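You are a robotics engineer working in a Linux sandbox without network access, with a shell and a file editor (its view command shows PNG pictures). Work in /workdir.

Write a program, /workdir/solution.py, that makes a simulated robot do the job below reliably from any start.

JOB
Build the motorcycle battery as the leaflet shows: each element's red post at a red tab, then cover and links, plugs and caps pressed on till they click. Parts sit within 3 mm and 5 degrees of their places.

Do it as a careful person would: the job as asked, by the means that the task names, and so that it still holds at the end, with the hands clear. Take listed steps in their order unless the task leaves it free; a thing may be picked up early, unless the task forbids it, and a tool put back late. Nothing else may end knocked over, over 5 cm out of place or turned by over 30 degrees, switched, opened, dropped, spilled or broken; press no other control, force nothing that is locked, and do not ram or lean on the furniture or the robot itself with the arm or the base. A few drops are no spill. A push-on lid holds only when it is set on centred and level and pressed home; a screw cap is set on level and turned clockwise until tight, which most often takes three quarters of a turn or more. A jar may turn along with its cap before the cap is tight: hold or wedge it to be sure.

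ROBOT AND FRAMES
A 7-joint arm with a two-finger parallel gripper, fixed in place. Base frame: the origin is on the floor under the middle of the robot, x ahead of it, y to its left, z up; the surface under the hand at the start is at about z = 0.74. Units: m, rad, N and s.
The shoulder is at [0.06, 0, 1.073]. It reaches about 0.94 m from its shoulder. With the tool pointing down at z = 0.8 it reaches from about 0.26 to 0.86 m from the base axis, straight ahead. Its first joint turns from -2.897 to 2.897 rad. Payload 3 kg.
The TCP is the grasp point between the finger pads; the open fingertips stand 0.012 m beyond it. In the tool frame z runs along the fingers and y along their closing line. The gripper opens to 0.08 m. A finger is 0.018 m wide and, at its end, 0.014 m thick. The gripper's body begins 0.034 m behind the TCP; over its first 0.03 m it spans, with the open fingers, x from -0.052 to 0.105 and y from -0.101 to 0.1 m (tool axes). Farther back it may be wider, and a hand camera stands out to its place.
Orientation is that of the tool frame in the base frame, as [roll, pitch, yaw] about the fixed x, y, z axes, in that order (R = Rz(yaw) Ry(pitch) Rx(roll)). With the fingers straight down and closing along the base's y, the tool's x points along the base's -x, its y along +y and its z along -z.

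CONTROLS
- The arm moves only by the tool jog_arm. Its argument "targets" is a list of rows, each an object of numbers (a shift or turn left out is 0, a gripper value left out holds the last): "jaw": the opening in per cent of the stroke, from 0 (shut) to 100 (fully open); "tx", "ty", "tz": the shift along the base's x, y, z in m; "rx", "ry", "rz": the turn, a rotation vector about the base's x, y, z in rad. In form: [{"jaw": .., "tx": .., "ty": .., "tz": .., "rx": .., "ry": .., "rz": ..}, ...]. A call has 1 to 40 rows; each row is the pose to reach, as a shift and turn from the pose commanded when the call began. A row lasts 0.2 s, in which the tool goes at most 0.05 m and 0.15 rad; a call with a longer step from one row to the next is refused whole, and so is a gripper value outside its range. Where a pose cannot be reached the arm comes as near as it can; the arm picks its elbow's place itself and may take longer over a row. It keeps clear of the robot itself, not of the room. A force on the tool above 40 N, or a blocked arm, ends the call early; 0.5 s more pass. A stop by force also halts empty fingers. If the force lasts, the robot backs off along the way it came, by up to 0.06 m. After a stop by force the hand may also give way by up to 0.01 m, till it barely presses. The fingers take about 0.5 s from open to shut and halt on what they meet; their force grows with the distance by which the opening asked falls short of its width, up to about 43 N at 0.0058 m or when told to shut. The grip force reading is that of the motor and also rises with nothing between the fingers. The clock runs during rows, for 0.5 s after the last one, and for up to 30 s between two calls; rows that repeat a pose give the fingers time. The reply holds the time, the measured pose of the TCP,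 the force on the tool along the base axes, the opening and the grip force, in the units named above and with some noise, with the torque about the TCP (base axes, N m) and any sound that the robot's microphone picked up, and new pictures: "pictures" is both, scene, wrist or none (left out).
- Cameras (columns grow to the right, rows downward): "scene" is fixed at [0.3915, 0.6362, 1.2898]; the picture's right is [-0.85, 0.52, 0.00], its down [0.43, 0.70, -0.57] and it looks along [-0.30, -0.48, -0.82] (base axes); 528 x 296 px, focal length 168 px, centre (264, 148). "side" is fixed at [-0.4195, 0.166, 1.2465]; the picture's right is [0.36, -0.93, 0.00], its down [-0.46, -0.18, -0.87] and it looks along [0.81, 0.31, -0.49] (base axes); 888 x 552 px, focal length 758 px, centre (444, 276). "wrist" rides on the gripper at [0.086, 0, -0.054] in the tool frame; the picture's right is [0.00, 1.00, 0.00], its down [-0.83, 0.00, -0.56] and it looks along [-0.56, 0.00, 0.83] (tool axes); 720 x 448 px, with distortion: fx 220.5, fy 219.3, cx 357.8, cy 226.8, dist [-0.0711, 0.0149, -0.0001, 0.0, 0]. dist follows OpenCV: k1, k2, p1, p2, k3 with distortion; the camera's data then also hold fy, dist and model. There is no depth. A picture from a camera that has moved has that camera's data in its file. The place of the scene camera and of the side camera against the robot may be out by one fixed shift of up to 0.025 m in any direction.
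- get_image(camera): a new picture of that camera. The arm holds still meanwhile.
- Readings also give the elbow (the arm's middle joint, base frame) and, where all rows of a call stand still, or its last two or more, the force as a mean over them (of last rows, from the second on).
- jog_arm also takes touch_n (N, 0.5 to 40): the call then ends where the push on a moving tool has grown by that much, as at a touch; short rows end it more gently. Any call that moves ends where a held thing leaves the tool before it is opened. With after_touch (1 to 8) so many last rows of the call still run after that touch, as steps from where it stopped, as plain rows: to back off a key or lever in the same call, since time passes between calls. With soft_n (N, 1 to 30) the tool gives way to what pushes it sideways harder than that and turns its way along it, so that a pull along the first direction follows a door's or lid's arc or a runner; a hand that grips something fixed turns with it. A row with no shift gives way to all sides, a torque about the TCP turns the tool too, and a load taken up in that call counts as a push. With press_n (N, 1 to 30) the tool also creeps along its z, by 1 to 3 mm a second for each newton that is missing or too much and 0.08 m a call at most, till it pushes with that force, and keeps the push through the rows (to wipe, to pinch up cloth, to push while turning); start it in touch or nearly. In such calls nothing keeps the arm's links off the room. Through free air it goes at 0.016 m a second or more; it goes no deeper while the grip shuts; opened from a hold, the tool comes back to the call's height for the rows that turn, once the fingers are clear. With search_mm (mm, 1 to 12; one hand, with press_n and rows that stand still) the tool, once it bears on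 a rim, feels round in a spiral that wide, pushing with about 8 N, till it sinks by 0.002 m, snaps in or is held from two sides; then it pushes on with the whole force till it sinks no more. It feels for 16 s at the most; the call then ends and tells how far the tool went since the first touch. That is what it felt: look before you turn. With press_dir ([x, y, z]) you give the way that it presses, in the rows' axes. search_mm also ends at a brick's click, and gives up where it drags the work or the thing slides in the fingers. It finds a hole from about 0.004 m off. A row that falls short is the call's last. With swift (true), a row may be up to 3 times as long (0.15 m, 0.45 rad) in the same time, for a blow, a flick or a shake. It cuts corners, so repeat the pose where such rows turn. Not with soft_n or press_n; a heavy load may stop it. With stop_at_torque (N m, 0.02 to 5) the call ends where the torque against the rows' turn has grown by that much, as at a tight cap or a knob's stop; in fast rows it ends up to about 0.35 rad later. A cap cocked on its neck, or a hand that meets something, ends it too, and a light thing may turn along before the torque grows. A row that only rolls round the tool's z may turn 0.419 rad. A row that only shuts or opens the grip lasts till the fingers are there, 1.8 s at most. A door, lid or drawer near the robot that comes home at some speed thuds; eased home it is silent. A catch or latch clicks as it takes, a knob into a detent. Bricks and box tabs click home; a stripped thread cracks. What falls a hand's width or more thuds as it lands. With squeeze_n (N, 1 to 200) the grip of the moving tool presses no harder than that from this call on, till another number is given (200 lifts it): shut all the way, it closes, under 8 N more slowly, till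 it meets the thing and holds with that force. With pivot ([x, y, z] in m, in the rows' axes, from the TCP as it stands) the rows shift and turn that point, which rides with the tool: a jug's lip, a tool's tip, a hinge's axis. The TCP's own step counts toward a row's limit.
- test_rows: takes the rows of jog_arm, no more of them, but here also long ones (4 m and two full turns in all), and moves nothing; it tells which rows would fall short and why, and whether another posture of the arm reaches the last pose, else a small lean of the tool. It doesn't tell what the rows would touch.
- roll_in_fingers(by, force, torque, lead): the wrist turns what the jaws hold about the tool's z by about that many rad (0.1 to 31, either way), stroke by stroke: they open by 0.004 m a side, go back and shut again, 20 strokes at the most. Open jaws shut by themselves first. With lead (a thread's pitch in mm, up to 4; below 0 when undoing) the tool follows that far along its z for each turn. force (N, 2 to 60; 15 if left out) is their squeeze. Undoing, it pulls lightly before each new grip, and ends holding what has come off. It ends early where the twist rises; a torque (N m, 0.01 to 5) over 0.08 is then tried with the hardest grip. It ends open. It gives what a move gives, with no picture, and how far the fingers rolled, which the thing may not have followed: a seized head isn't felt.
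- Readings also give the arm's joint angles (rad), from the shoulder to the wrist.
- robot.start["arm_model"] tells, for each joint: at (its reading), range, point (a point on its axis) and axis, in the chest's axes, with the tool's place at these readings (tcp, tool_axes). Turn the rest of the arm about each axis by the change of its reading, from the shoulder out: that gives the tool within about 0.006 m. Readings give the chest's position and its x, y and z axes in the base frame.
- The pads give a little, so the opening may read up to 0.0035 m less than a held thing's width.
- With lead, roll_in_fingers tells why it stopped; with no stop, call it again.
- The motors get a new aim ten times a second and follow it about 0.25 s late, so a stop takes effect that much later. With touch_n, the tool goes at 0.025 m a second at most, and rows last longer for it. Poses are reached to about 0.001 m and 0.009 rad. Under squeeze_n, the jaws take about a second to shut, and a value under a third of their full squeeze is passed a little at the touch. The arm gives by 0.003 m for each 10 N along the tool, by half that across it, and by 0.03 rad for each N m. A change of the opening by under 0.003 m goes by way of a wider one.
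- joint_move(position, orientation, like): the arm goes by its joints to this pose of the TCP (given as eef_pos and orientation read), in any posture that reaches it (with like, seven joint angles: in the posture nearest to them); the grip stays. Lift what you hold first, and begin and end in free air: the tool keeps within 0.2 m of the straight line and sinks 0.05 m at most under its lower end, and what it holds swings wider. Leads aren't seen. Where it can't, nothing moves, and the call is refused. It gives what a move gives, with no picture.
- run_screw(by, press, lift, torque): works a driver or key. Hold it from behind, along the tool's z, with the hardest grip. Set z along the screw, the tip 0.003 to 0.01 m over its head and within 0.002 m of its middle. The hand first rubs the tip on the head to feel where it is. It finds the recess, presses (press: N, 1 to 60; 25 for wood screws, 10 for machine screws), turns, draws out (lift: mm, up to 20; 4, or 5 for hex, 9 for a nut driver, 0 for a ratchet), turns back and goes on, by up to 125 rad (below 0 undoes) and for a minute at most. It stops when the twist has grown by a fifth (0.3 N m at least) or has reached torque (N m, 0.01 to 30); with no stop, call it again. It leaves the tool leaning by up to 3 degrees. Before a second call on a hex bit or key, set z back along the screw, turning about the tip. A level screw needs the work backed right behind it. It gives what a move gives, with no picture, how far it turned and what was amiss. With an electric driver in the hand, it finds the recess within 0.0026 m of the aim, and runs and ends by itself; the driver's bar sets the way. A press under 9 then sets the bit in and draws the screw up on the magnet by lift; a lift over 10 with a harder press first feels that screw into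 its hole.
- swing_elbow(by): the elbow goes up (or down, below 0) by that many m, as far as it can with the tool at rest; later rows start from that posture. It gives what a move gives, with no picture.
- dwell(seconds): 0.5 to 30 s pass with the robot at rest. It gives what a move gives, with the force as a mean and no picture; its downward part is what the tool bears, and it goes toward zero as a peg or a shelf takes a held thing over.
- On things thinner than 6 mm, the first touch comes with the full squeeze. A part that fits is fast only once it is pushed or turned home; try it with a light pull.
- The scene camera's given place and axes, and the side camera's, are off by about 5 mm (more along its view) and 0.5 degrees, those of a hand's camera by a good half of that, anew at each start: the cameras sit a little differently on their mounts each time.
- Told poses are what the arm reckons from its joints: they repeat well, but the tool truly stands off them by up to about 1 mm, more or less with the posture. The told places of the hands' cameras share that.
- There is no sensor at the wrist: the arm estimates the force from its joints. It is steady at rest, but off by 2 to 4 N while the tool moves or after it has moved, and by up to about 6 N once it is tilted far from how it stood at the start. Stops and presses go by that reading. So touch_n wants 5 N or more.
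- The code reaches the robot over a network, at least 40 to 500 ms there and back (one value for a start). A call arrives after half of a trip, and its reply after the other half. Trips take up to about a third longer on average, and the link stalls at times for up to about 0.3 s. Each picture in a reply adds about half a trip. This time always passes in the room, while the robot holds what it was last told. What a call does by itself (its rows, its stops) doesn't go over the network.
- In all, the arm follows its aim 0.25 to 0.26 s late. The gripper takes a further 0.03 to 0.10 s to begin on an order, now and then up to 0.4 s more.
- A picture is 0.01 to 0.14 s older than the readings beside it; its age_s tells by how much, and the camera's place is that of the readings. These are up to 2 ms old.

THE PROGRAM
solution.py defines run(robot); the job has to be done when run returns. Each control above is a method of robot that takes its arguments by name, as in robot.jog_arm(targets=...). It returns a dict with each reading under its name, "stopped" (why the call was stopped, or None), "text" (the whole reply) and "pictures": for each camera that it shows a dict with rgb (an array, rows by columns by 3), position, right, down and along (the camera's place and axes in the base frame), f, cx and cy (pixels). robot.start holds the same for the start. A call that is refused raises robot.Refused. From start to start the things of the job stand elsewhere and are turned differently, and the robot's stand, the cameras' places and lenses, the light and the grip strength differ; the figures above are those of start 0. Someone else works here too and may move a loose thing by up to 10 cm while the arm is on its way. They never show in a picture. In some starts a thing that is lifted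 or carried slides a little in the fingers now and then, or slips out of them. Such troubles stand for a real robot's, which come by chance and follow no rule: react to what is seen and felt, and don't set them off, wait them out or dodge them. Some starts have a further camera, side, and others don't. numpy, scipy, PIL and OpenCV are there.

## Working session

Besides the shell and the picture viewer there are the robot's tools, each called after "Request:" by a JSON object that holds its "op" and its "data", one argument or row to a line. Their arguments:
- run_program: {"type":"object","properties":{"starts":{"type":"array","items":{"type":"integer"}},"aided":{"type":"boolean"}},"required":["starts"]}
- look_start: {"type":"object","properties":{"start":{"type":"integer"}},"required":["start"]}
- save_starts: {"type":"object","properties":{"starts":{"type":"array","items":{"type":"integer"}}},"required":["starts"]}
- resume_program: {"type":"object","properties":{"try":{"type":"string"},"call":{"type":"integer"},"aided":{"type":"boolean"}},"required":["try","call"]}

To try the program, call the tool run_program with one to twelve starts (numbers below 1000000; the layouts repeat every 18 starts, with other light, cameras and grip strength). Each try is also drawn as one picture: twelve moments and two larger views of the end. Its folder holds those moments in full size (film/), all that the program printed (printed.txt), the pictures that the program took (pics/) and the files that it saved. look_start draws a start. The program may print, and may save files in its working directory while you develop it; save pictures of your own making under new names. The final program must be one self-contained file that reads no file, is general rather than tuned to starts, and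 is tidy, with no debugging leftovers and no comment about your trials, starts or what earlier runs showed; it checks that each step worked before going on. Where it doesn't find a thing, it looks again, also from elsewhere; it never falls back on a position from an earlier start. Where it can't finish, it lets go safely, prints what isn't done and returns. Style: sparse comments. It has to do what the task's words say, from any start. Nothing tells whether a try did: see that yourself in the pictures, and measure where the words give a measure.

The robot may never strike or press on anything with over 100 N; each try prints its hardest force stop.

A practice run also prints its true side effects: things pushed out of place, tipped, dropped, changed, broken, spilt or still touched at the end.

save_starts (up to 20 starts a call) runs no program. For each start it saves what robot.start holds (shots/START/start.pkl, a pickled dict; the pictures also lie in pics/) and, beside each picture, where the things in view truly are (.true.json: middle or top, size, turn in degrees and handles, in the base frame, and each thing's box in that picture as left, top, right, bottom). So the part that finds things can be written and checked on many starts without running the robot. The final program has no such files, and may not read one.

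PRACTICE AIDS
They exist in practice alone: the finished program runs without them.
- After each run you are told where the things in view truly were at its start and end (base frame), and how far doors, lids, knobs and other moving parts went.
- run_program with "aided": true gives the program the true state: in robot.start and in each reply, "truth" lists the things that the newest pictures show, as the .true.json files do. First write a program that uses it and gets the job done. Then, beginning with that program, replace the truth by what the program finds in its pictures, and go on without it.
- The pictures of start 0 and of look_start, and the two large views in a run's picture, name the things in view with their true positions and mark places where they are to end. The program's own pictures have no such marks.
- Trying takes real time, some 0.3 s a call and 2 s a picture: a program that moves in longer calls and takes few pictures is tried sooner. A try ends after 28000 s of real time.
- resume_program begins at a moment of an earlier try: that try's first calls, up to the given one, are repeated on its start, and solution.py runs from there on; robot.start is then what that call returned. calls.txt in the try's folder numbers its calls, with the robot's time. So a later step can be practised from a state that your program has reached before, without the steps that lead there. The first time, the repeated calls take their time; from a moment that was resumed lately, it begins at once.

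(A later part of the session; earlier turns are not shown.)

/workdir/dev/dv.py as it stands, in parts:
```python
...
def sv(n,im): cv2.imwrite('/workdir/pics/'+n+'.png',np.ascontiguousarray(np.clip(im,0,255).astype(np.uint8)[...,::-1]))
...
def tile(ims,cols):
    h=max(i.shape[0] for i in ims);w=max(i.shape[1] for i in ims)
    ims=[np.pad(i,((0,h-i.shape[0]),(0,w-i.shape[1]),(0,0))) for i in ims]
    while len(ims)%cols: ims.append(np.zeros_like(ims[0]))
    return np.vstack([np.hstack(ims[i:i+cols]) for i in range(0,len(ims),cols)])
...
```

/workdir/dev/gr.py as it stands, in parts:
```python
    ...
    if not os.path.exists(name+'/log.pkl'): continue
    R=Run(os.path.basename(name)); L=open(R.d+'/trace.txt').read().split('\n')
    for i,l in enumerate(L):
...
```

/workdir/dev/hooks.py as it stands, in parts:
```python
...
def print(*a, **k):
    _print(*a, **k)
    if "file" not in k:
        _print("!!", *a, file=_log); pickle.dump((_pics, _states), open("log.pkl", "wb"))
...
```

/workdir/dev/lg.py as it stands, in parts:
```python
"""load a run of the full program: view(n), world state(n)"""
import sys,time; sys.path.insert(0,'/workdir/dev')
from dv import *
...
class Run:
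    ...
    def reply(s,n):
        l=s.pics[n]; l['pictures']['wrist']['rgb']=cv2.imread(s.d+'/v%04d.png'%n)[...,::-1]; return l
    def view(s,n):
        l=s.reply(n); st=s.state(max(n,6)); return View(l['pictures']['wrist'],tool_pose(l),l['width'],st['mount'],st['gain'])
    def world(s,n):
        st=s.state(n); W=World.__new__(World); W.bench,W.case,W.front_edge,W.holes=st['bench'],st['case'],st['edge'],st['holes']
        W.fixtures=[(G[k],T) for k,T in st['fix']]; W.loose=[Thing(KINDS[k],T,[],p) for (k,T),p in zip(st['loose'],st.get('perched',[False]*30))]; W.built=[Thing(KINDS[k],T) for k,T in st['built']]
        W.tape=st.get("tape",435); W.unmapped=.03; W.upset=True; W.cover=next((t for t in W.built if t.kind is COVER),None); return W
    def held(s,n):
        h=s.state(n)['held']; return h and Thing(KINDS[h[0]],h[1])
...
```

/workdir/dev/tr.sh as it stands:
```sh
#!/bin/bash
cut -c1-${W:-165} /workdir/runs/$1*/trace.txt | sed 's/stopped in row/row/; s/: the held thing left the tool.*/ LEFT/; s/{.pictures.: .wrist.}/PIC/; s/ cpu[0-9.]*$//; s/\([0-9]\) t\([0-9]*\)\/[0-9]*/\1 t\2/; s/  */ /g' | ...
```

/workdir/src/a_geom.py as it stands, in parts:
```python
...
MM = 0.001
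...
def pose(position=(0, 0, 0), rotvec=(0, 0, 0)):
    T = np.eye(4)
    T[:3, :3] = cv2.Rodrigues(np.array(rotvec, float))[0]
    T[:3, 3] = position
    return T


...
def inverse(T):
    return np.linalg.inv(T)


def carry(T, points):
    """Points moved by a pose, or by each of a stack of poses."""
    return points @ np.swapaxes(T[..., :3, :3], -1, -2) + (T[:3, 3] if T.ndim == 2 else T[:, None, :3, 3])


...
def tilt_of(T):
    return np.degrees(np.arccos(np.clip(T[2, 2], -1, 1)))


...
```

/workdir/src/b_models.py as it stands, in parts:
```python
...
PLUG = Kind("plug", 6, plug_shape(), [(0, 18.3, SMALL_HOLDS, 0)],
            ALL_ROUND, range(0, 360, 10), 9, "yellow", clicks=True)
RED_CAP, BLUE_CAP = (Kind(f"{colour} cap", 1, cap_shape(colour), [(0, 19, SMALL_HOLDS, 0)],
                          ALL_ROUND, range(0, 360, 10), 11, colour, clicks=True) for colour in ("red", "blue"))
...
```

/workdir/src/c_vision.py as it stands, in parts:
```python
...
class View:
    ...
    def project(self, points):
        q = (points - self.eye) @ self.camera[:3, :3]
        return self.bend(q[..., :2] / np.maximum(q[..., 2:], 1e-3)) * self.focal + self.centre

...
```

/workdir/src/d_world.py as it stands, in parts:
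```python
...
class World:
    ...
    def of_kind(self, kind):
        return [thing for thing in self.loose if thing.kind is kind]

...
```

View /workdir/pics/t.png

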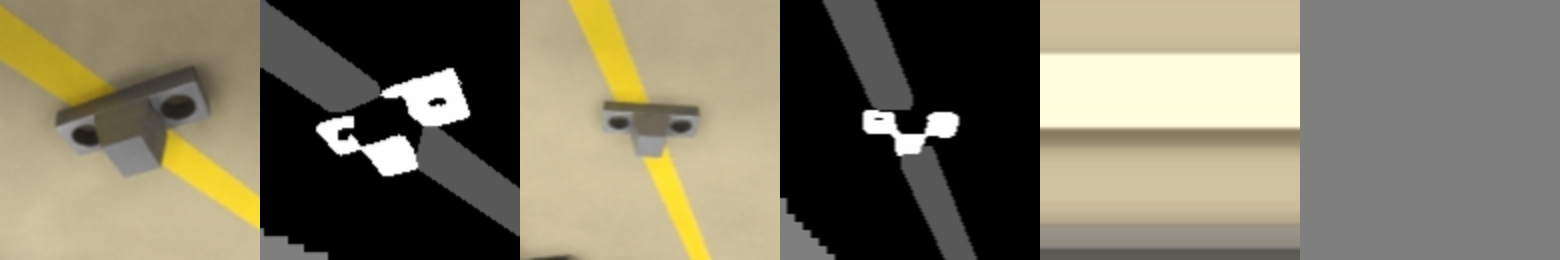

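```bash
cd /workdir && t(){ W=150 dev/tr.sh 024_start$1 | grep -E "^!!|SEATED|EXAMINE|grip|plan" | cut -c1-125 | uniq; }; t 27 | awk '/SEATED link 2-3/{f=1} f' | head -12; echo; t 31 | awk '/SEATED plug 4/{f=1} f' | head -9; echo; t 19 | awk '/STRAY blue/{f=1} f' | head -30; echo; t 18 | awk '/SEATED plug 3/{f=1} f' | head -16
```

```text
 SEATED link 2-3 sup0.94 [ 0. -0.2 0. 0. 0. 0.9]
 plan link [227.3 15.3 8.4] up0 cost17.6 pick [225.8 15.1 15.9] h9 t-15 place [ 198.5 -208.1 15.8] h54 t50 stopover
 plan link [228. 14.9 8.4] up0 cost17.2 pick [226.5 14.6 15.9] h9 t-15 place [ 198.5 -208.1 15.8] h54 t50 stopover
 grip [-0.7 -0.1 0.1 -0.6 0. 0.4] sup0.83
 plan link [ 198.6 -208.4 11.5] up1 cost1.0 pick [ 198.6 -208.4 24.5] h-216 t0 place [ 33.1 -26.5 138.4] h-180 t0 seat
 plan link [ 199.1 -208.3 11.5] up1 cost0.9 pick [ 199.1 -208.3 24.5] h-215 t0 place [ 33.1 -26.5 138.4] h-180 t0 seat
!! STRAY link bat 39 -30
!! link 4-5: dev drop
 EXAMINE link [ 32.6 -37.4 123. ] sup0.63 n414 ev0.00 [([30.8, -39.8, 122.5], 90)]
 plan link [ 30.8 -39.8 122.5] up0 cost48.4 pick [ 31. -40.8 137.6] h-255 t5 place [300. -97. 23.7] h90 t5 pinch
 EXAMINE link [ 45.3 -16.6 135. ] sup0.61 n377 ev0.00 [([30.6, -39.8, 122.4], 90)]
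 plan link [ 30.6 -39.8 122.4] up-0 cost48.4 pick [ 30.9 -40.8 137.6] h-255 t5 place [300. -97. 23.7] h90 t5 pinch

 SEATED plug 4 sup1.00 [-0.2 0.1 0. 0. 0. 0. ]
 plan none
!! plug 5: no way was found to take the plug
 plan none
!! sight
 tool = self.planner.vantage(point, self.mount, heading, slant)
!! calls 960 real 2703 s cpu 343 mem 513

!! STRAY blue cap bat -76 30
!! blue cap: dev drop
 plan blue cap [-153.8 17. 9.5] up0 cost46.9 pick [-155.9 17. 15.4] h0 t10 place [300. -98.1 15.4] h90 t10 pinch
 plan blue cap [-153.3 18.2 9.5] up0 cost47.5 pick [-156.4 18.2 15.9] h0 t15 place [300. -99.1 15.9] h90 t15 pinch
 EXAMINE blue cap [300.2 -96.6 8.4] sup0.74 n242 ev0.00 []
 plan blue cap [ 302.5 -108.6 10.2] up0 cost16.7 pick [ 304.8 -106.1 18. ] h40 t-31 place [ 360. -213.5 17. ] h-270 t55 stopo
 plan blue cap [ 301.8 -110.1 9.5] up0 cost18.5 pick [ 304.8 -107.4 17. ] h42 t-35 place [ 360. -213.5 17. ] h-270 t55 stopov
 grip [-4.1 0.1 -0.3 -0. -0.2 0. ] sup0.42
 plan blue cap [ 360.1 -208. 13. ] up1 cost0.9 pick [ 360.1 -208. 24.5] h85 t-5 place [ 82.7 -25.6 138.9] h-260 t-5 seat
 plan blue cap [ 360.2 -208.2 13. ] up-1 cost39.3 pick [ 359.5 -215.6 16. ] h85 t45 place [-177. -176. 17.] h-0 t-45 stopover
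 grip [-1. -0. 0. 0. 0.1 -0. ] sup0.78
 plan blue cap [-183.9 -177.3 9.5] up0 cost20.0 pick [-187.9 -177.6 17. ] h-176 t-40 place [ 300. -213.5 17. ] h90 t50 stopov
 plan none
 plan blue cap [-183.5 -177. 9.5] up0 cost18.3 pick [-179.5 -176.8 17. ] h3 t-50 place [ 358.7 -213.4 17. ] h80 t40 stopover
 plan blue cap [-183.8 -177. 9.5] up0 cost18.1 pick [-179.8 -176.8 17. ] h3 t-50 place [ 358.7 -213.4 17. ] h80 t40 stopover
 grip [0.8 0. 8.6 0. 1.2 0. ] sup0.45
 plan blue cap [ 359.9 -209.6 13. ] up1 cost0.9 pick [ 359.9 -209.6 24.5] h85 t-5 place [ 82.7 -25.6 138.9] h-260 t-5 seat
 plan blue cap [ 359.7 -207.9 13. ] up1 cost0.9 pick [ 359.7 -207.9 24.5] h85 t-5 place [ 82.7 -25.6 138.9] h-260 t-5 seat
 grip [-0.1 -0.1 -0.5 0. 0.3 0. ] sup0.71
 grip [ 0.1 -0.1 -0.2 0. 0.4 0. ] sup0.76
 grip [ 0.1 0. -0.1 -0. 0.3 0. ] sup0.69
 grip [ 0. 0.1 -0.1 -0. 0.3 0. ] sup0.65
 grip [ 0. -0.1 -0.1 0. 0.2 0. ] sup0.68
 grip [-0.2 -0. 0.3 -0. -0.1 0. ] sup0.70
 grip [-0.2 0.1 0.2 -0. -0.1 -0. ] sup0.72
 grip [ 0.1 -0. -0.1 -0. 0.2 0. ] sup0.69
 grip [-0.2 0. 0.3 -0. -0.1 -0. ] sup0.69
 grip [ 0. -0. -0.1 -0. 0.2 -0. ] sup0.72
 grip [-0.1 -0. 0.1 -0. 0.1 -0. ] sup0.73
!! blue cap: blue cap doesn't go into its place

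 SEATED plug 3 sup1.00 [ 0.3 -0.1 0. 0. 0. -0. ]
 plan plug [-149.6 -51.6 9.1] up0 cost47.5 pick [-152.7 -51.6 15.9] h-1 t15 place [300. -99.1 15.9] h90 t15 pinch
 plan plug [-152.6 -52.2 9.1] up0 cost47.2 pick [-154.6 -52.8 15.4] h14 t10 place [300. -98.1 15.4] h90 t10 pinch
 EXAMINE plug [300.3 -95.9 8.6] sup0.89 n242 ev0.00 [([-238.7, -7.3, 14.8], 89)]
 plan plug [302.9 -98.6 9.4] up0 cost18.1 pick [ 295.9 -103. 17.1] h-146 t-34 place [ 195.2 -211.7 22. ] h50 t55 stopover
 plan plug [301.5 -99.6 9.1] up0 cost17.9 pick [ 294.4 -104.3 16.6] h-147 t-35 place [ 195.2 -211.7 22. ] h50 t55 stopover
!! plug 4: row 8 LEFT
 plan plug [314.1 -74.4 9.1] up0 cost23.0 pick [311.6 -72. 16.6] h-224 t0 place [ 377. -174.3 16.6] h-210 t0 stopover
 plan plug [314.8 -74.9 9.1] up0 cost23.0 pick [312.2 -72.5 16.6] h-223 t0 place [ 377. -174.3 16.6] h-210 t0 stopover
 grip [-0.5 0.1 -1. -0. 0.9 -0. ] sup0.97
 plan plug [ 379.2 -177.5 9.1] up0 cost16.9 pick [ 376.1 -175.9 16.6] h-209 t-40 place [ 195.2 -211.7 17. ] h50 t50 stopover
 plan plug [ 378.1 -177.1 9.1] up0 cost16.8 pick [ 375.1 -175.4 16.6] h-209 t-40 place [ 195.2 -211.7 17. ] h50 t50 stopover
 grip [ 0.8 0.1 -0.7 -0. 0. 0. ] sup0.77
 plan plug [ 200.6 -206.5 13.5] up1 cost1.6 pick [ 200.6 -206.5 24.5] h89 t-5 place [ 17.2 0.2 140.6] h-220 t-5 seat
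 plan plug [ 200.4 -206.3 13.5] up1 cost1.6 pick [ 200.4 -206.3 24.5] h89 t-5 place [ 17.2 0.2 140.6] h-220 t-5 seat
!! plug 4: row 7 LEFT
```

```bash
cd /workdir/dev && cat > /tmp/b.py <<'E'
import sys; sys.path.insert(0,'/workdir/dev')
from lg import *
import re
R=Run('024_start19'); L=open(R.d+'/trace.txt').read().split('\n')
i=[k for k,l in enumerate(L) if 'STRAY blue' in l][0]
ns=[int(l.split()[0]) for l in L[i:] if "'pictures'" in l][:32]
ims=[]
for n in ns:
    W=R.world(n); v=R.view(n); h=R.held(n)
    c=carry(v.tool,h.middle) if h else (W.of_kind(BLUE_CAP)[0].middle if W.of_kind(BLUE_CAP) else None)
    if c is None or np.linalg.norm(c-v.eye)>.26: continue
    p=tuple(map(float,v.project(c))); im=cv2.resize(cv2.getRectSubPix(v.rgb,(80,80),p),(160,160),interpolation=cv2.INTER_CUBIC)
    cv2.putText(im,'%d %s'%(n,'' if h else round(W.of_kind(BLUE_CAP)[0].pose[2,2])),(2,14),0,.5,(0,0,0)); ims.append(im)
R=Run('024_start31'); n=max(R.pics); W=R.world(n)
print([((carry(inverse(W.bench),t.middle)/MM).round(),round(tilt_of(t.pose)),t.perched) for t in W.of_kind(PLUG)],[(carry(inverse(W.bench),np.array(t['centre']))/MM).round() for l in list(R.pics.values())[-6:] for t in l['truth'] if 'plug' in t['name'] and t['centre'][2]<.85][:2])
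sv('t',tile(ims[:20],10))
E
python3 /tmp/b.py
```

```text
[(array([-268.,  -99.,   15.]), 88, True)] []
```

View /workdir/pics/t.png

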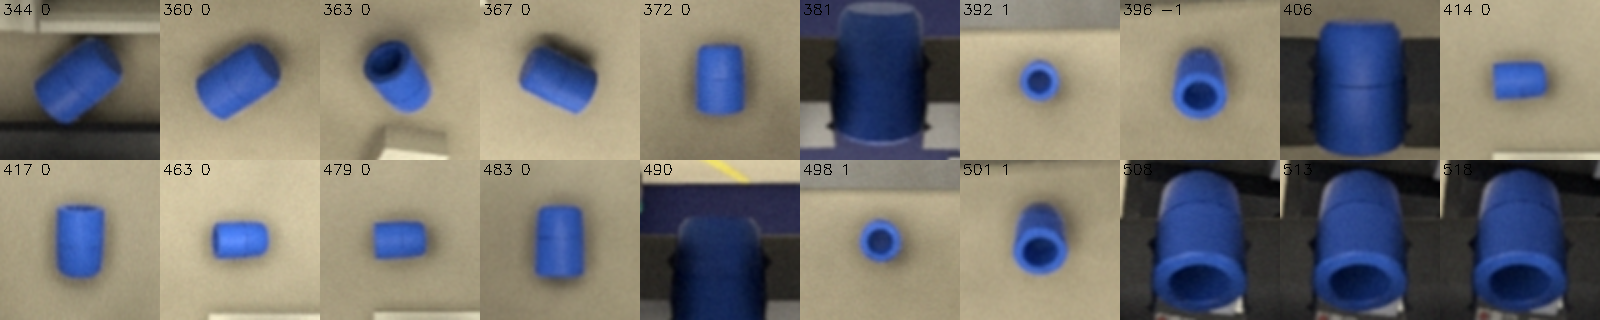

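```bash
cd /workdir && ls && wc -l src/*.py && cat build.sh
```

```text
__pycache__
all_truth.txt
backup
build.sh
dev
pics
runs
shots
solution.py
src
start0
tools_list.py
tools_list2.py
   187 src/a_geom.py
   214 src/b_models.py
   291 src/c_vision.py
   476 src/d_world.py
   111 src/e_arm.py
   342 src/f_plan.py
   458 src/g_job.py
  2079 total
#!/bin/bash
# RES=013_start16:140 (resume state), DROP=0.3 DROPKIND=link (practice drops), LAST=7 (only the first seats)
cd /workdir; cat src/*.py > solution.py
[ "$1" = final ] || { echo "RES='$RES'; DROP=${DROP:-0}; DROPKIND='${DROPKIND:-.}'; LAST=${LAST:-0}" >> solution.py; cat dev/hooks.py >> solution.py; }
python3 -m py_compile solution.py; wc -l solution.py
```

```bash
cd /workdir && cat src/a_geom.py src/b_models.py
```

```text
"""Builds the motorcycle battery of the leaflet, by the hand's camera and by touch.

The bench frame has its origin on the table under the middle of the case, x along the case and y away from the robot.
"""
import copy
import itertools
from dataclasses import dataclass, field
from functools import cached_property, lru_cache

import cv2
import numpy as np
from scipy.ndimage import grey_dilation, map_coordinates
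from scipy.spatial.transform import Rotation

MM = 0.001
UP = np.array([0.0, 0.0, 1.0])
TABLE = 0.74


class Trouble(Exception):
    """A step did not go as planned, and may be tried again."""


class Stuck(Exception):
    """The job can't be finished."""


# ---------------------------------------------------------------- poses

def pose(position=(0, 0, 0), rotvec=(0, 0, 0)):
    T = np.eye(4)
    T[:3, :3] = cv2.Rodrigues(np.array(rotvec, float))[0]
    T[:3, 3] = position
    return T


def shift(x=0.0, y=0.0, z=0.0):
    """A shift given in mm."""
    return pose(np.array([x, y, z]) * MM)


def turn(axis, degrees):
    return pose(rotvec=np.radians(degrees) * np.eye(3)["xyz".index(axis)])


def pointing(heading, tilt=0):
    """The tool pointing down, with its camera looking toward the heading and lowered by the tilt."""
    return turn("z", heading) @ turn("y", 180 - tilt)


def inverse(T):
    return np.linalg.inv(T)


def carry(T, points):
    """Points moved by a pose, or by each of a stack of poses."""
    return points @ np.swapaxes(T[..., :3, :3], -1, -2) + (T[:3, 3] if T.ndim == 2 else T[:, None, :3, 3])


def rotvec(T):
    return Rotation.from_matrix(T[:3, :3]).as_rotvec()


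def angle_between(A, B):
    return np.degrees(np.linalg.norm(rotvec(inverse(A) @ B)))


def tilt_of(T):
    return np.degrees(np.arccos(np.clip(T[2, 2], -1, 1)))


def distance(A, B):
    return np.linalg.norm(A[:3, 3] - B[:3, 3])


def bearing(v):
    return np.degrees(np.arctan2(v[1], v[0]))


def unit(v):
    v = np.asarray(v, float)
    return v / np.maximum(np.linalg.norm(v, axis=-1, keepdims=True), 1e-12)


def nudge(T, d):
    """T shifted by d[:3] and turned about its own origin by d[3:], both along the outer axes."""
    moved = pose(rotvec=d[3:]) @ T
    moved[:3, 3] = T[:3, 3] + d[:3]
    return moved


def grid(*axes):
    return np.stack(np.meshgrid(*axes, indexing="ij"), -1).reshape(-1, len(axes)).astype(float)


# ---------------------------------------------------------------- solid models (built in mm)

def rectangle(length, width, z, x=0.0, y=0.0):
    return np.array([[x + sx * length / 2, y + sy * width / 2, z]
                     for sx, sy in ((-1, -1), (1, -1), (1, 1), (-1, 1))])


def circle(diameter, z, x=0.0, y=0.0, sides=24):
    a = np.arange(sides) * 2 * np.pi / sides
    return np.c_[x + diameter / 2 * np.cos(a), y + diameter / 2 * np.sin(a), np.full(sides, float(z))]


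class Shape:
    """Convex solids, and the edges that a picture of them shows.

    A cue names the colour that an edge has on its inner side; edges without one aren't looked for.
    """

    def __init__(self, spacing=2.03):
        self.spacing = spacing
        self.solids, self.corners, self.bores, self.rows, self.cues = [], [], [], [], []

    def edge(self, a, b, face, other, cue, crease):
        count = max(1, round(np.linalg.norm(b - a) / self.spacing))
        for t in (np.arange(count) + 0.5) / count:
            self.rows.append(np.r_[(a + t * (b - a)) * MM, unit(b - a), face, other, crease])
            self.cues.append(cue)

    def solid(self, low, high, cue=None, creases=False, rims=(True, True)):
        """The hull of two level polygons, one above the other."""
        following = np.roll(np.arange(len(low)), -1)
        sides = unit(np.cross(low[following] - low, high - low))
        normals = np.vstack([sides, UP, -UP])
        on_face = np.vstack([low, high[0], low[0]])
        self.solids.append((normals, np.sum(normals * on_face, 1) * MM, cue))
        self.corners.append(np.vstack([low, high]) * MM)
        for i, j in enumerate(following if cue else ()):
            self.edge(low[j], high[j], sides[i], sides[j], cue, False)
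            if rims[0]:
                self.edge(low[j], low[i], -UP, sides[i], cue, False)
            if rims[1]:
                self.edge(high[i], high[j], UP, sides[i], cue, creases)
        return self

    def box(self, length, width, z0, z1, x=0.0, y=0.0, **options):
        return self.solid(rectangle(length, width, z0, x, y), rectangle(length, width, z1, x, y), **options)

    def cone(self, d0, d1, z0, z1, x=0.0, y=0.0, **options):
        return self.solid(circle(d0, z0, x, y), circle(d1, z1, x, y), **options)

    def mark(self, a, b, cue, normal=UP):
        """A line on a face; the cue lies to the left of the way from a to b."""
        self.edge(np.array(a, float), np.array(b, float), normal, 0 * UP, cue, False)
        return self

    def outline(self, points, cue, normal=UP):
        for a, b in zip(points, np.roll(points, -1, 0)):
            self.mark(a, b, cue, normal)
        return self

    def bore(self, diameter, z, x, y=0.0):
        self.bores.append(circle(diameter, z, x, y, 16) * MM)
        return self.outline(circle(diameter, z, x, y, 16), "dark")

    def done(self):
        rows = np.array(self.rows).reshape(-1, 13)
        self.points, self.along, self.face, self.other = (rows[:, i:i + 3] for i in (0, 3, 6, 9))
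        self.crease, self.cues = rows[:, 12] > 0, np.array(self.cues)
        self.hull = np.vstack(self.corners)
        self.middle = (self.hull.min(0) + self.hull.max(0)) / 2
        self.radius = np.linalg.norm(self.hull - self.middle, axis=1).max()
        return self

    def hides(self, eye, points, margin=-0.2 * MM, only=None):
        """Which sight lines from the eye to the points (own axes) pass through the shape."""
        hidden = np.zeros(len(points), bool)
        rays = points - eye
        t = np.clip(rays @ (self.middle - eye) / np.sum(rays * rays, 1), 0, 1)
        near = np.flatnonzero(np.linalg.norm(eye + t[:, None] * rays - self.middle, axis=1) < self.radius + abs(margin))
        for normals, offsets, cue in self.solids:
            if not len(near) or only not in (None, cue):
                continue
            rate = rays[near] @ normals.T
            t = (offsets + margin - normals @ eye) / np.where(np.abs(rate) < 1e-12, 1e-12, rate)
            enter = np.where(rate <= -1e-12, t, 0).max(1)
            leave = np.where(rate > -1e-12, t, 1).min(1)
            hidden[near] |= enter < np.minimum(leave, 1)
        return hidden

    def clearance(self, points):
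        """About how far each point (own axes) is outside the shape."""
        return np.min([(points @ normals.T - offsets).max(-1) for normals, offsets, _ in self.solids], 0)


# ---------------------------------------------------------------- the things (origin under the middle)

CELLS = (np.arange(6) - 2.5) * 33
TABS = np.c_[CELLS, [-49, 49] * 3]
POST = 26
RIM = 105
STRIP_TOP = 13
OPEN_TO_TAKE, OPEN_TO_LEAVE, WIDE_OPEN = 12, 5.5, 80
STRIP_HOLES = (np.arange(6) - 2.5) * 45


def case_shape():
    shape = Shape(4.03).box(201, 101, 0, RIM).outline(rectangle(201, 101, RIM), "light")
    for x in CELLS:
        shape.outline(rectangle(30, 95, RIM, x), "dark")
    return shape.done()


def element_shape(fallen=False):
    """Upright, its outer plates are in shadow; fallen, they show olive within a bluish frame."""
    width, plate = (88, "olive") if fallen else (91.3, "dark")
    shape = Shape().box(23.1, width, 0, 78.4).box(17, 93, 0, 82.5)
    for side in (-1, 1):
        normal, x, y = np.array([side, 0.0, 0.0]), side * 11.55, side * width / 2
        shape.mark((x, -y, 0), (x, y, 0), "either", normal)
        shape.mark((x, y, 12), (x, y, 78.4), plate, normal).mark((x, -y, 78.4), (x, -y, 12), plate, normal)
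        for span in ((-44, -36), (-16, 16), (36, 44)):
            a, b = span[::-1] if fallen else span
            shape.mark((x, side * a, 78.4), (x, side * b, 78.4), plate if fallen else "blue", normal)
    for y, cue in ((-POST, "red"), (POST, None)):
        shape.box(25.9, 15.6, 83.7, 90.8, y=y, cue=cue)
        shape.cone(8.7, 8.7, 90.8, 107.6, y=y, cue=cue, rims=(False, False))
        shape.cone(8.7, 4.4, 107.6, 113, y=y, cue=cue, rims=(False, True))
    return shape.outline(rectangle(25.9, 15.6, 90.8, y=POST), "either").done()


def cover_shape():
    shape = Shape(3.03).box(209, 109, 0, 15, cue="dark").box(196, 22, 15, 26, cue="dark", creases=True)
    shape.outline(circle(25, 15, CELLS[0], -POST), "red").outline(circle(25, 15, CELLS[-1], -POST), "blue")
    for x in CELLS:
        for y, z in ((-POST, 15), (0, 26), (POST, 15)):
            shape.bore(12, z, x, y)
    return shape.done()


def link_shape(cue):
    """A link is grey against the table; elsewhere it mirrors what is around, and only its edges can be relied on."""
    shape = Shape(1.53).box(49.6, 16.8, 0, 7.6, cue=cue, creases=True)
    shape.solid(rectangle(20, 16.8, 7.6), rectangle(13, 16.8, 23), cue=cue, creases=True, rims=(False, True))
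    for x in (-16.5, 16.5):
        if cue == "grey":
            shape.bore(11.5, 7.6, x)
        else:
            shape.outline(circle(11.5, 7.6, x, 0, 16), cue).outline(circle(11.5, 0, x, 0, 16)[::-1], cue, -UP)
    return shape.done()


def plug_shape():
    shape = Shape(1.53).cone(9, 9, 0, 8.7, cue="yellow", rims=(True, False)).cone(18.3, 18.3, 8.7, 24.9, cue="yellow")
    return shape.cone(18.3, 16, 24.9, 27, cue="yellow", rims=(False, True)).done()


def cap_shape(colour):
    return Shape(1.53).cone(19, 19, 0, 22.7, cue=colour).cone(19, 15, 22.7, 26, cue=colour, rims=(False, True)).done()


def strip_shape():
    shape = Shape(4.03).box(260, 32, 0, STRIP_TOP).outline(rectangle(260, 32, STRIP_TOP), "light")
    for x in STRIP_HOLES:
        shape.bore(12, STRIP_TOP, x)
    return shape.done()


def leaflet_shape():
    """A board that leans back on its stand, with its origin in the middle of its lower edge."""
    shape = Shape(12.03).solid(rectangle(430, 170, 0, y=85), rectangle(430, 12, 255, y=164))
    normal = unit([0, -255, 158])
    shape.mark((-213, 0, 1), (213, 0, 1), "light", normal)
    shape.mark((213, 0, 1), (213, 79, 128), "light", normal).mark((-213, 79, 128), (-213, 0, 1), "light", normal)
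    return shape.done()


def pocket_shape():
    shape = Shape().box(48, 108, -5, 0)
    for side in (-1, 1):
        shape.box(5, 106, 0, 19, x=side * 18).box(41, 5, 0, 19, y=side * 50.5)
    return shape.done()


def tabs_shape():
    shape = Shape()
    for x, y in TABS:
        shape.box(30, 14, RIM - 22, RIM + 1, x, y)
    return shape.done()


CASE, STRIP, LEAFLET, FALLEN_ELEMENT = case_shape(), strip_shape(), leaflet_shape(), element_shape(fallen=True)
RED_TABS, RED_POST = tabs_shape(), Shape().box(26, 16, 83, 91, y=-POST).box(9, 9, 91, 113, y=-POST).done()
NEST = Shape().box(254, 152, 0, 9).box(222, 122, 0, 26).done()
POCKET, POST_TIP = pocket_shape(), Shape().cone(9, 9, 100, 113).done()
TERMINAL_MARK = Shape().cone(26, 26, 14, 15.5, y=-POST).box(13, 13, 14, 15.5, y=-POST - 20).done()
NEXT_STATION = Shape().box(200, 700, 0, 150, x=640, y=100).done()


@lru_cache(None)
def hand_shape(opening):
    """What the hand hides from its own camera (tool axes), at an opening in whole mm."""
    shape = Shape().box(44, 204, -70, -34)
    for side in (-1, 1):
        inner = side * opening / 2
        shape.box(19, 15, -9, 12.5, y=inner + side * 7).box(22, 27, -35, -22, y=inner + side * 14)
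        shape.solid(rectangle(22, 16, -22, y=inner + side * 19), rectangle(20, 12, -8, y=inner + side * 9))
    return shape.done()


def box_skin(low, high, step):
    """Points on the faces of a box."""
    axes = [np.linspace(a, b, 1 + int(np.ceil((b - a) / step))) for a, b in zip(low, high)]
    points = grid(*axes)
    return points[np.any(np.isclose(points, low) | np.isclose(points, high), 1)]


@lru_cache(None)
def hand_points(shut, opened):
    """Points on the hand (tool axes) while its jaws move between two openings, and which of them are fingertips."""
    a, b = shut / 2, opened / 2
    pad = box_skin((-9, a, -8), (9, b + 14, 12), 7)
    finger = np.vstack([pad, box_skin((-10, a + 6, -34), (10, b + 27, -18), 11)])
    rest = np.vstack([box_skin((-22, -101, -34), (22, 101, -34), 12), box_skin((-31, -102, -90), (31, 102, -48), 16),
                      box_skin((-52, -18, -86), (-31, 18, -46), 12), box_skin((64, -22, -88), (110, 22, -66), 12),
                      box_skin((40, -22, -58), (96, 22, -46), 12), box_skin((-45, -45, -150), (45, 45, -100), 30)])
    points = np.vstack([finger, finger * [1, -1, 1], rest])
    return points * MM, points[:, 2] > -9


@dataclass(eq=False)
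class Kind:
    """A sort of part, with the ways it may rest, be held and be set in (mm, degrees).

    Each grip gives the heading of the tool on the part, the part's width there, places for the TCP and a cost.
    The tool may lean so far when it sets the part in; flats are points, with their normals, to press on.
    """
    name: str
    count: int
    shape: Shape
    grips: list
    angles: range
    spins: range
    entry: float
    cue: str = None
    clicks: bool = False
    lean: float = 31
    flats: list = ()

    @cached_property
    def anywhere(self):
        """The shape to look for against any background, and the share of its edges that has to be met."""
        return (link_shape("either"), 0.65) if self.cue == "grey" else (self.shape, 0.35)

    @cached_property
    def rests(self):
        """Groups of poses on a level surface: upright, upside down and on its side."""
        def resting(R):
            corners = carry(R, self.shape.hull)
            return pose(-np.r_[carry(R, self.shape.middle)[:2], corners[:, 2].min()]) @ R
        yaws = range(0, 180, 12) if len(self.spins) == 2 else [0]
        return [[turn("z", yaw) @ resting(turn("x", roll)) for yaw in span]
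                for roll, span in ((0, yaws), (180, yaws), (90, range(0, 360, 15)))]

    @cached_property
    def filling(self):
        """Points all through the part, measured from its middle."""
        points = grid(*[np.arange(-24, 25, 6)] * 3) * MM
        return points[self.shape.clearance(points + self.shape.middle) < -0.3 * MM]

    @cached_property
    def grasps(self):
        """Tool poses on the part that give the pads enough hold, with the width and a cost for each."""
        groups = []
        for heading, width, holds, extra in self.grips:
            poses = np.array([turn("z", heading) @ shift(x, 0, z) @ pointing(0, angle)
                              for x, z in holds for angle in self.angles])
            pad = grid(np.arange(-8, 9), [width / 2 - 0.5], np.arange(-7, 12)) * MM
            hand = hand_points(width + 2, width + OPEN_TO_TAKE)[0]
            contact = np.array([np.sum(self.shape.clearance(carry(G, pad)) < 0) for G in poses])
            contact = contact * [self.shape.clearance(carry(G, hand)).min() > 0.5 * MM for G in poses]
            contact = contact / contact.max()
            aside = np.linalg.norm(poses[:, :2, 3], axis=1) / MM
            cost = extra + 2 * (1 - contact) + (aside / 70) ** 2 + aside / 100
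            good = contact > (0.25 if extra else 0.45)
            groups.append((poses[good], np.full(good.sum(), width), cost[good]))
        return tuple(np.concatenate(column) for column in zip(*groups))


ALL_ROUND = range(-180, 180, 5)
SMALL_HOLDS = np.vstack([grid([0], [24.5, 26, 27.5]), grid([-7.5, 7.5], [10, 17, 22])])
END_HOLDS = np.vstack([grid([0], [13.5, 15, 16.5]), grid([-7.5, 7.5], [4, 10, 16])])
RIB_HOLDS = grid([-80, -66, -45, -20, 0, 20, 45, 66, 80], [28, 29.5, 31])
POST_HOLDS = [(0, 107), (-4, 107), (4, 107), (-4, 103), (4, 103)]
ELEMENT = Kind("element", 6, element_shape(), [(heading, 60.7, POST_HOLDS, 0) for heading in (0, 180)],
               range(-130, 140, 10), range(1), 93, lean=3,
               flats=[(point, point * [1, 0, 0] / 11.5) for point in grid((-11.5, 11.5), [0], [42])])
COVER = Kind("cover", 1, cover_shape(), [(heading, 22, RIB_HOLDS, 0) for heading in (0, 180)],
             range(-30, 50, 5), range(1), 26, lean=50,
             flats=[(point, UP) for point in grid(range(-92, 100, 46), (-42, 42), [15])])
LINK = Kind("link", 5, link_shape("grey"), [(0, 16.8, SMALL_HOLDS, 0), (90, 49.6, END_HOLDS, 2)],
            ALL_ROUND, range(0, 360, 180), 11, "grey")
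PLUG = Kind("plug", 6, plug_shape(), [(0, 18.3, SMALL_HOLDS, 0)],
            ALL_ROUND, range(0, 360, 10), 9, "yellow", clicks=True)
RED_CAP, BLUE_CAP = (Kind(f"{colour} cap", 1, cap_shape(colour), [(0, 19, SMALL_HOLDS, 0)],
                          ALL_ROUND, range(0, 360, 10), 11, colour, clicks=True) for colour in ("red", "blue"))
SMALL_KINDS = (PLUG, RED_CAP, BLUE_CAP, LINK)
```

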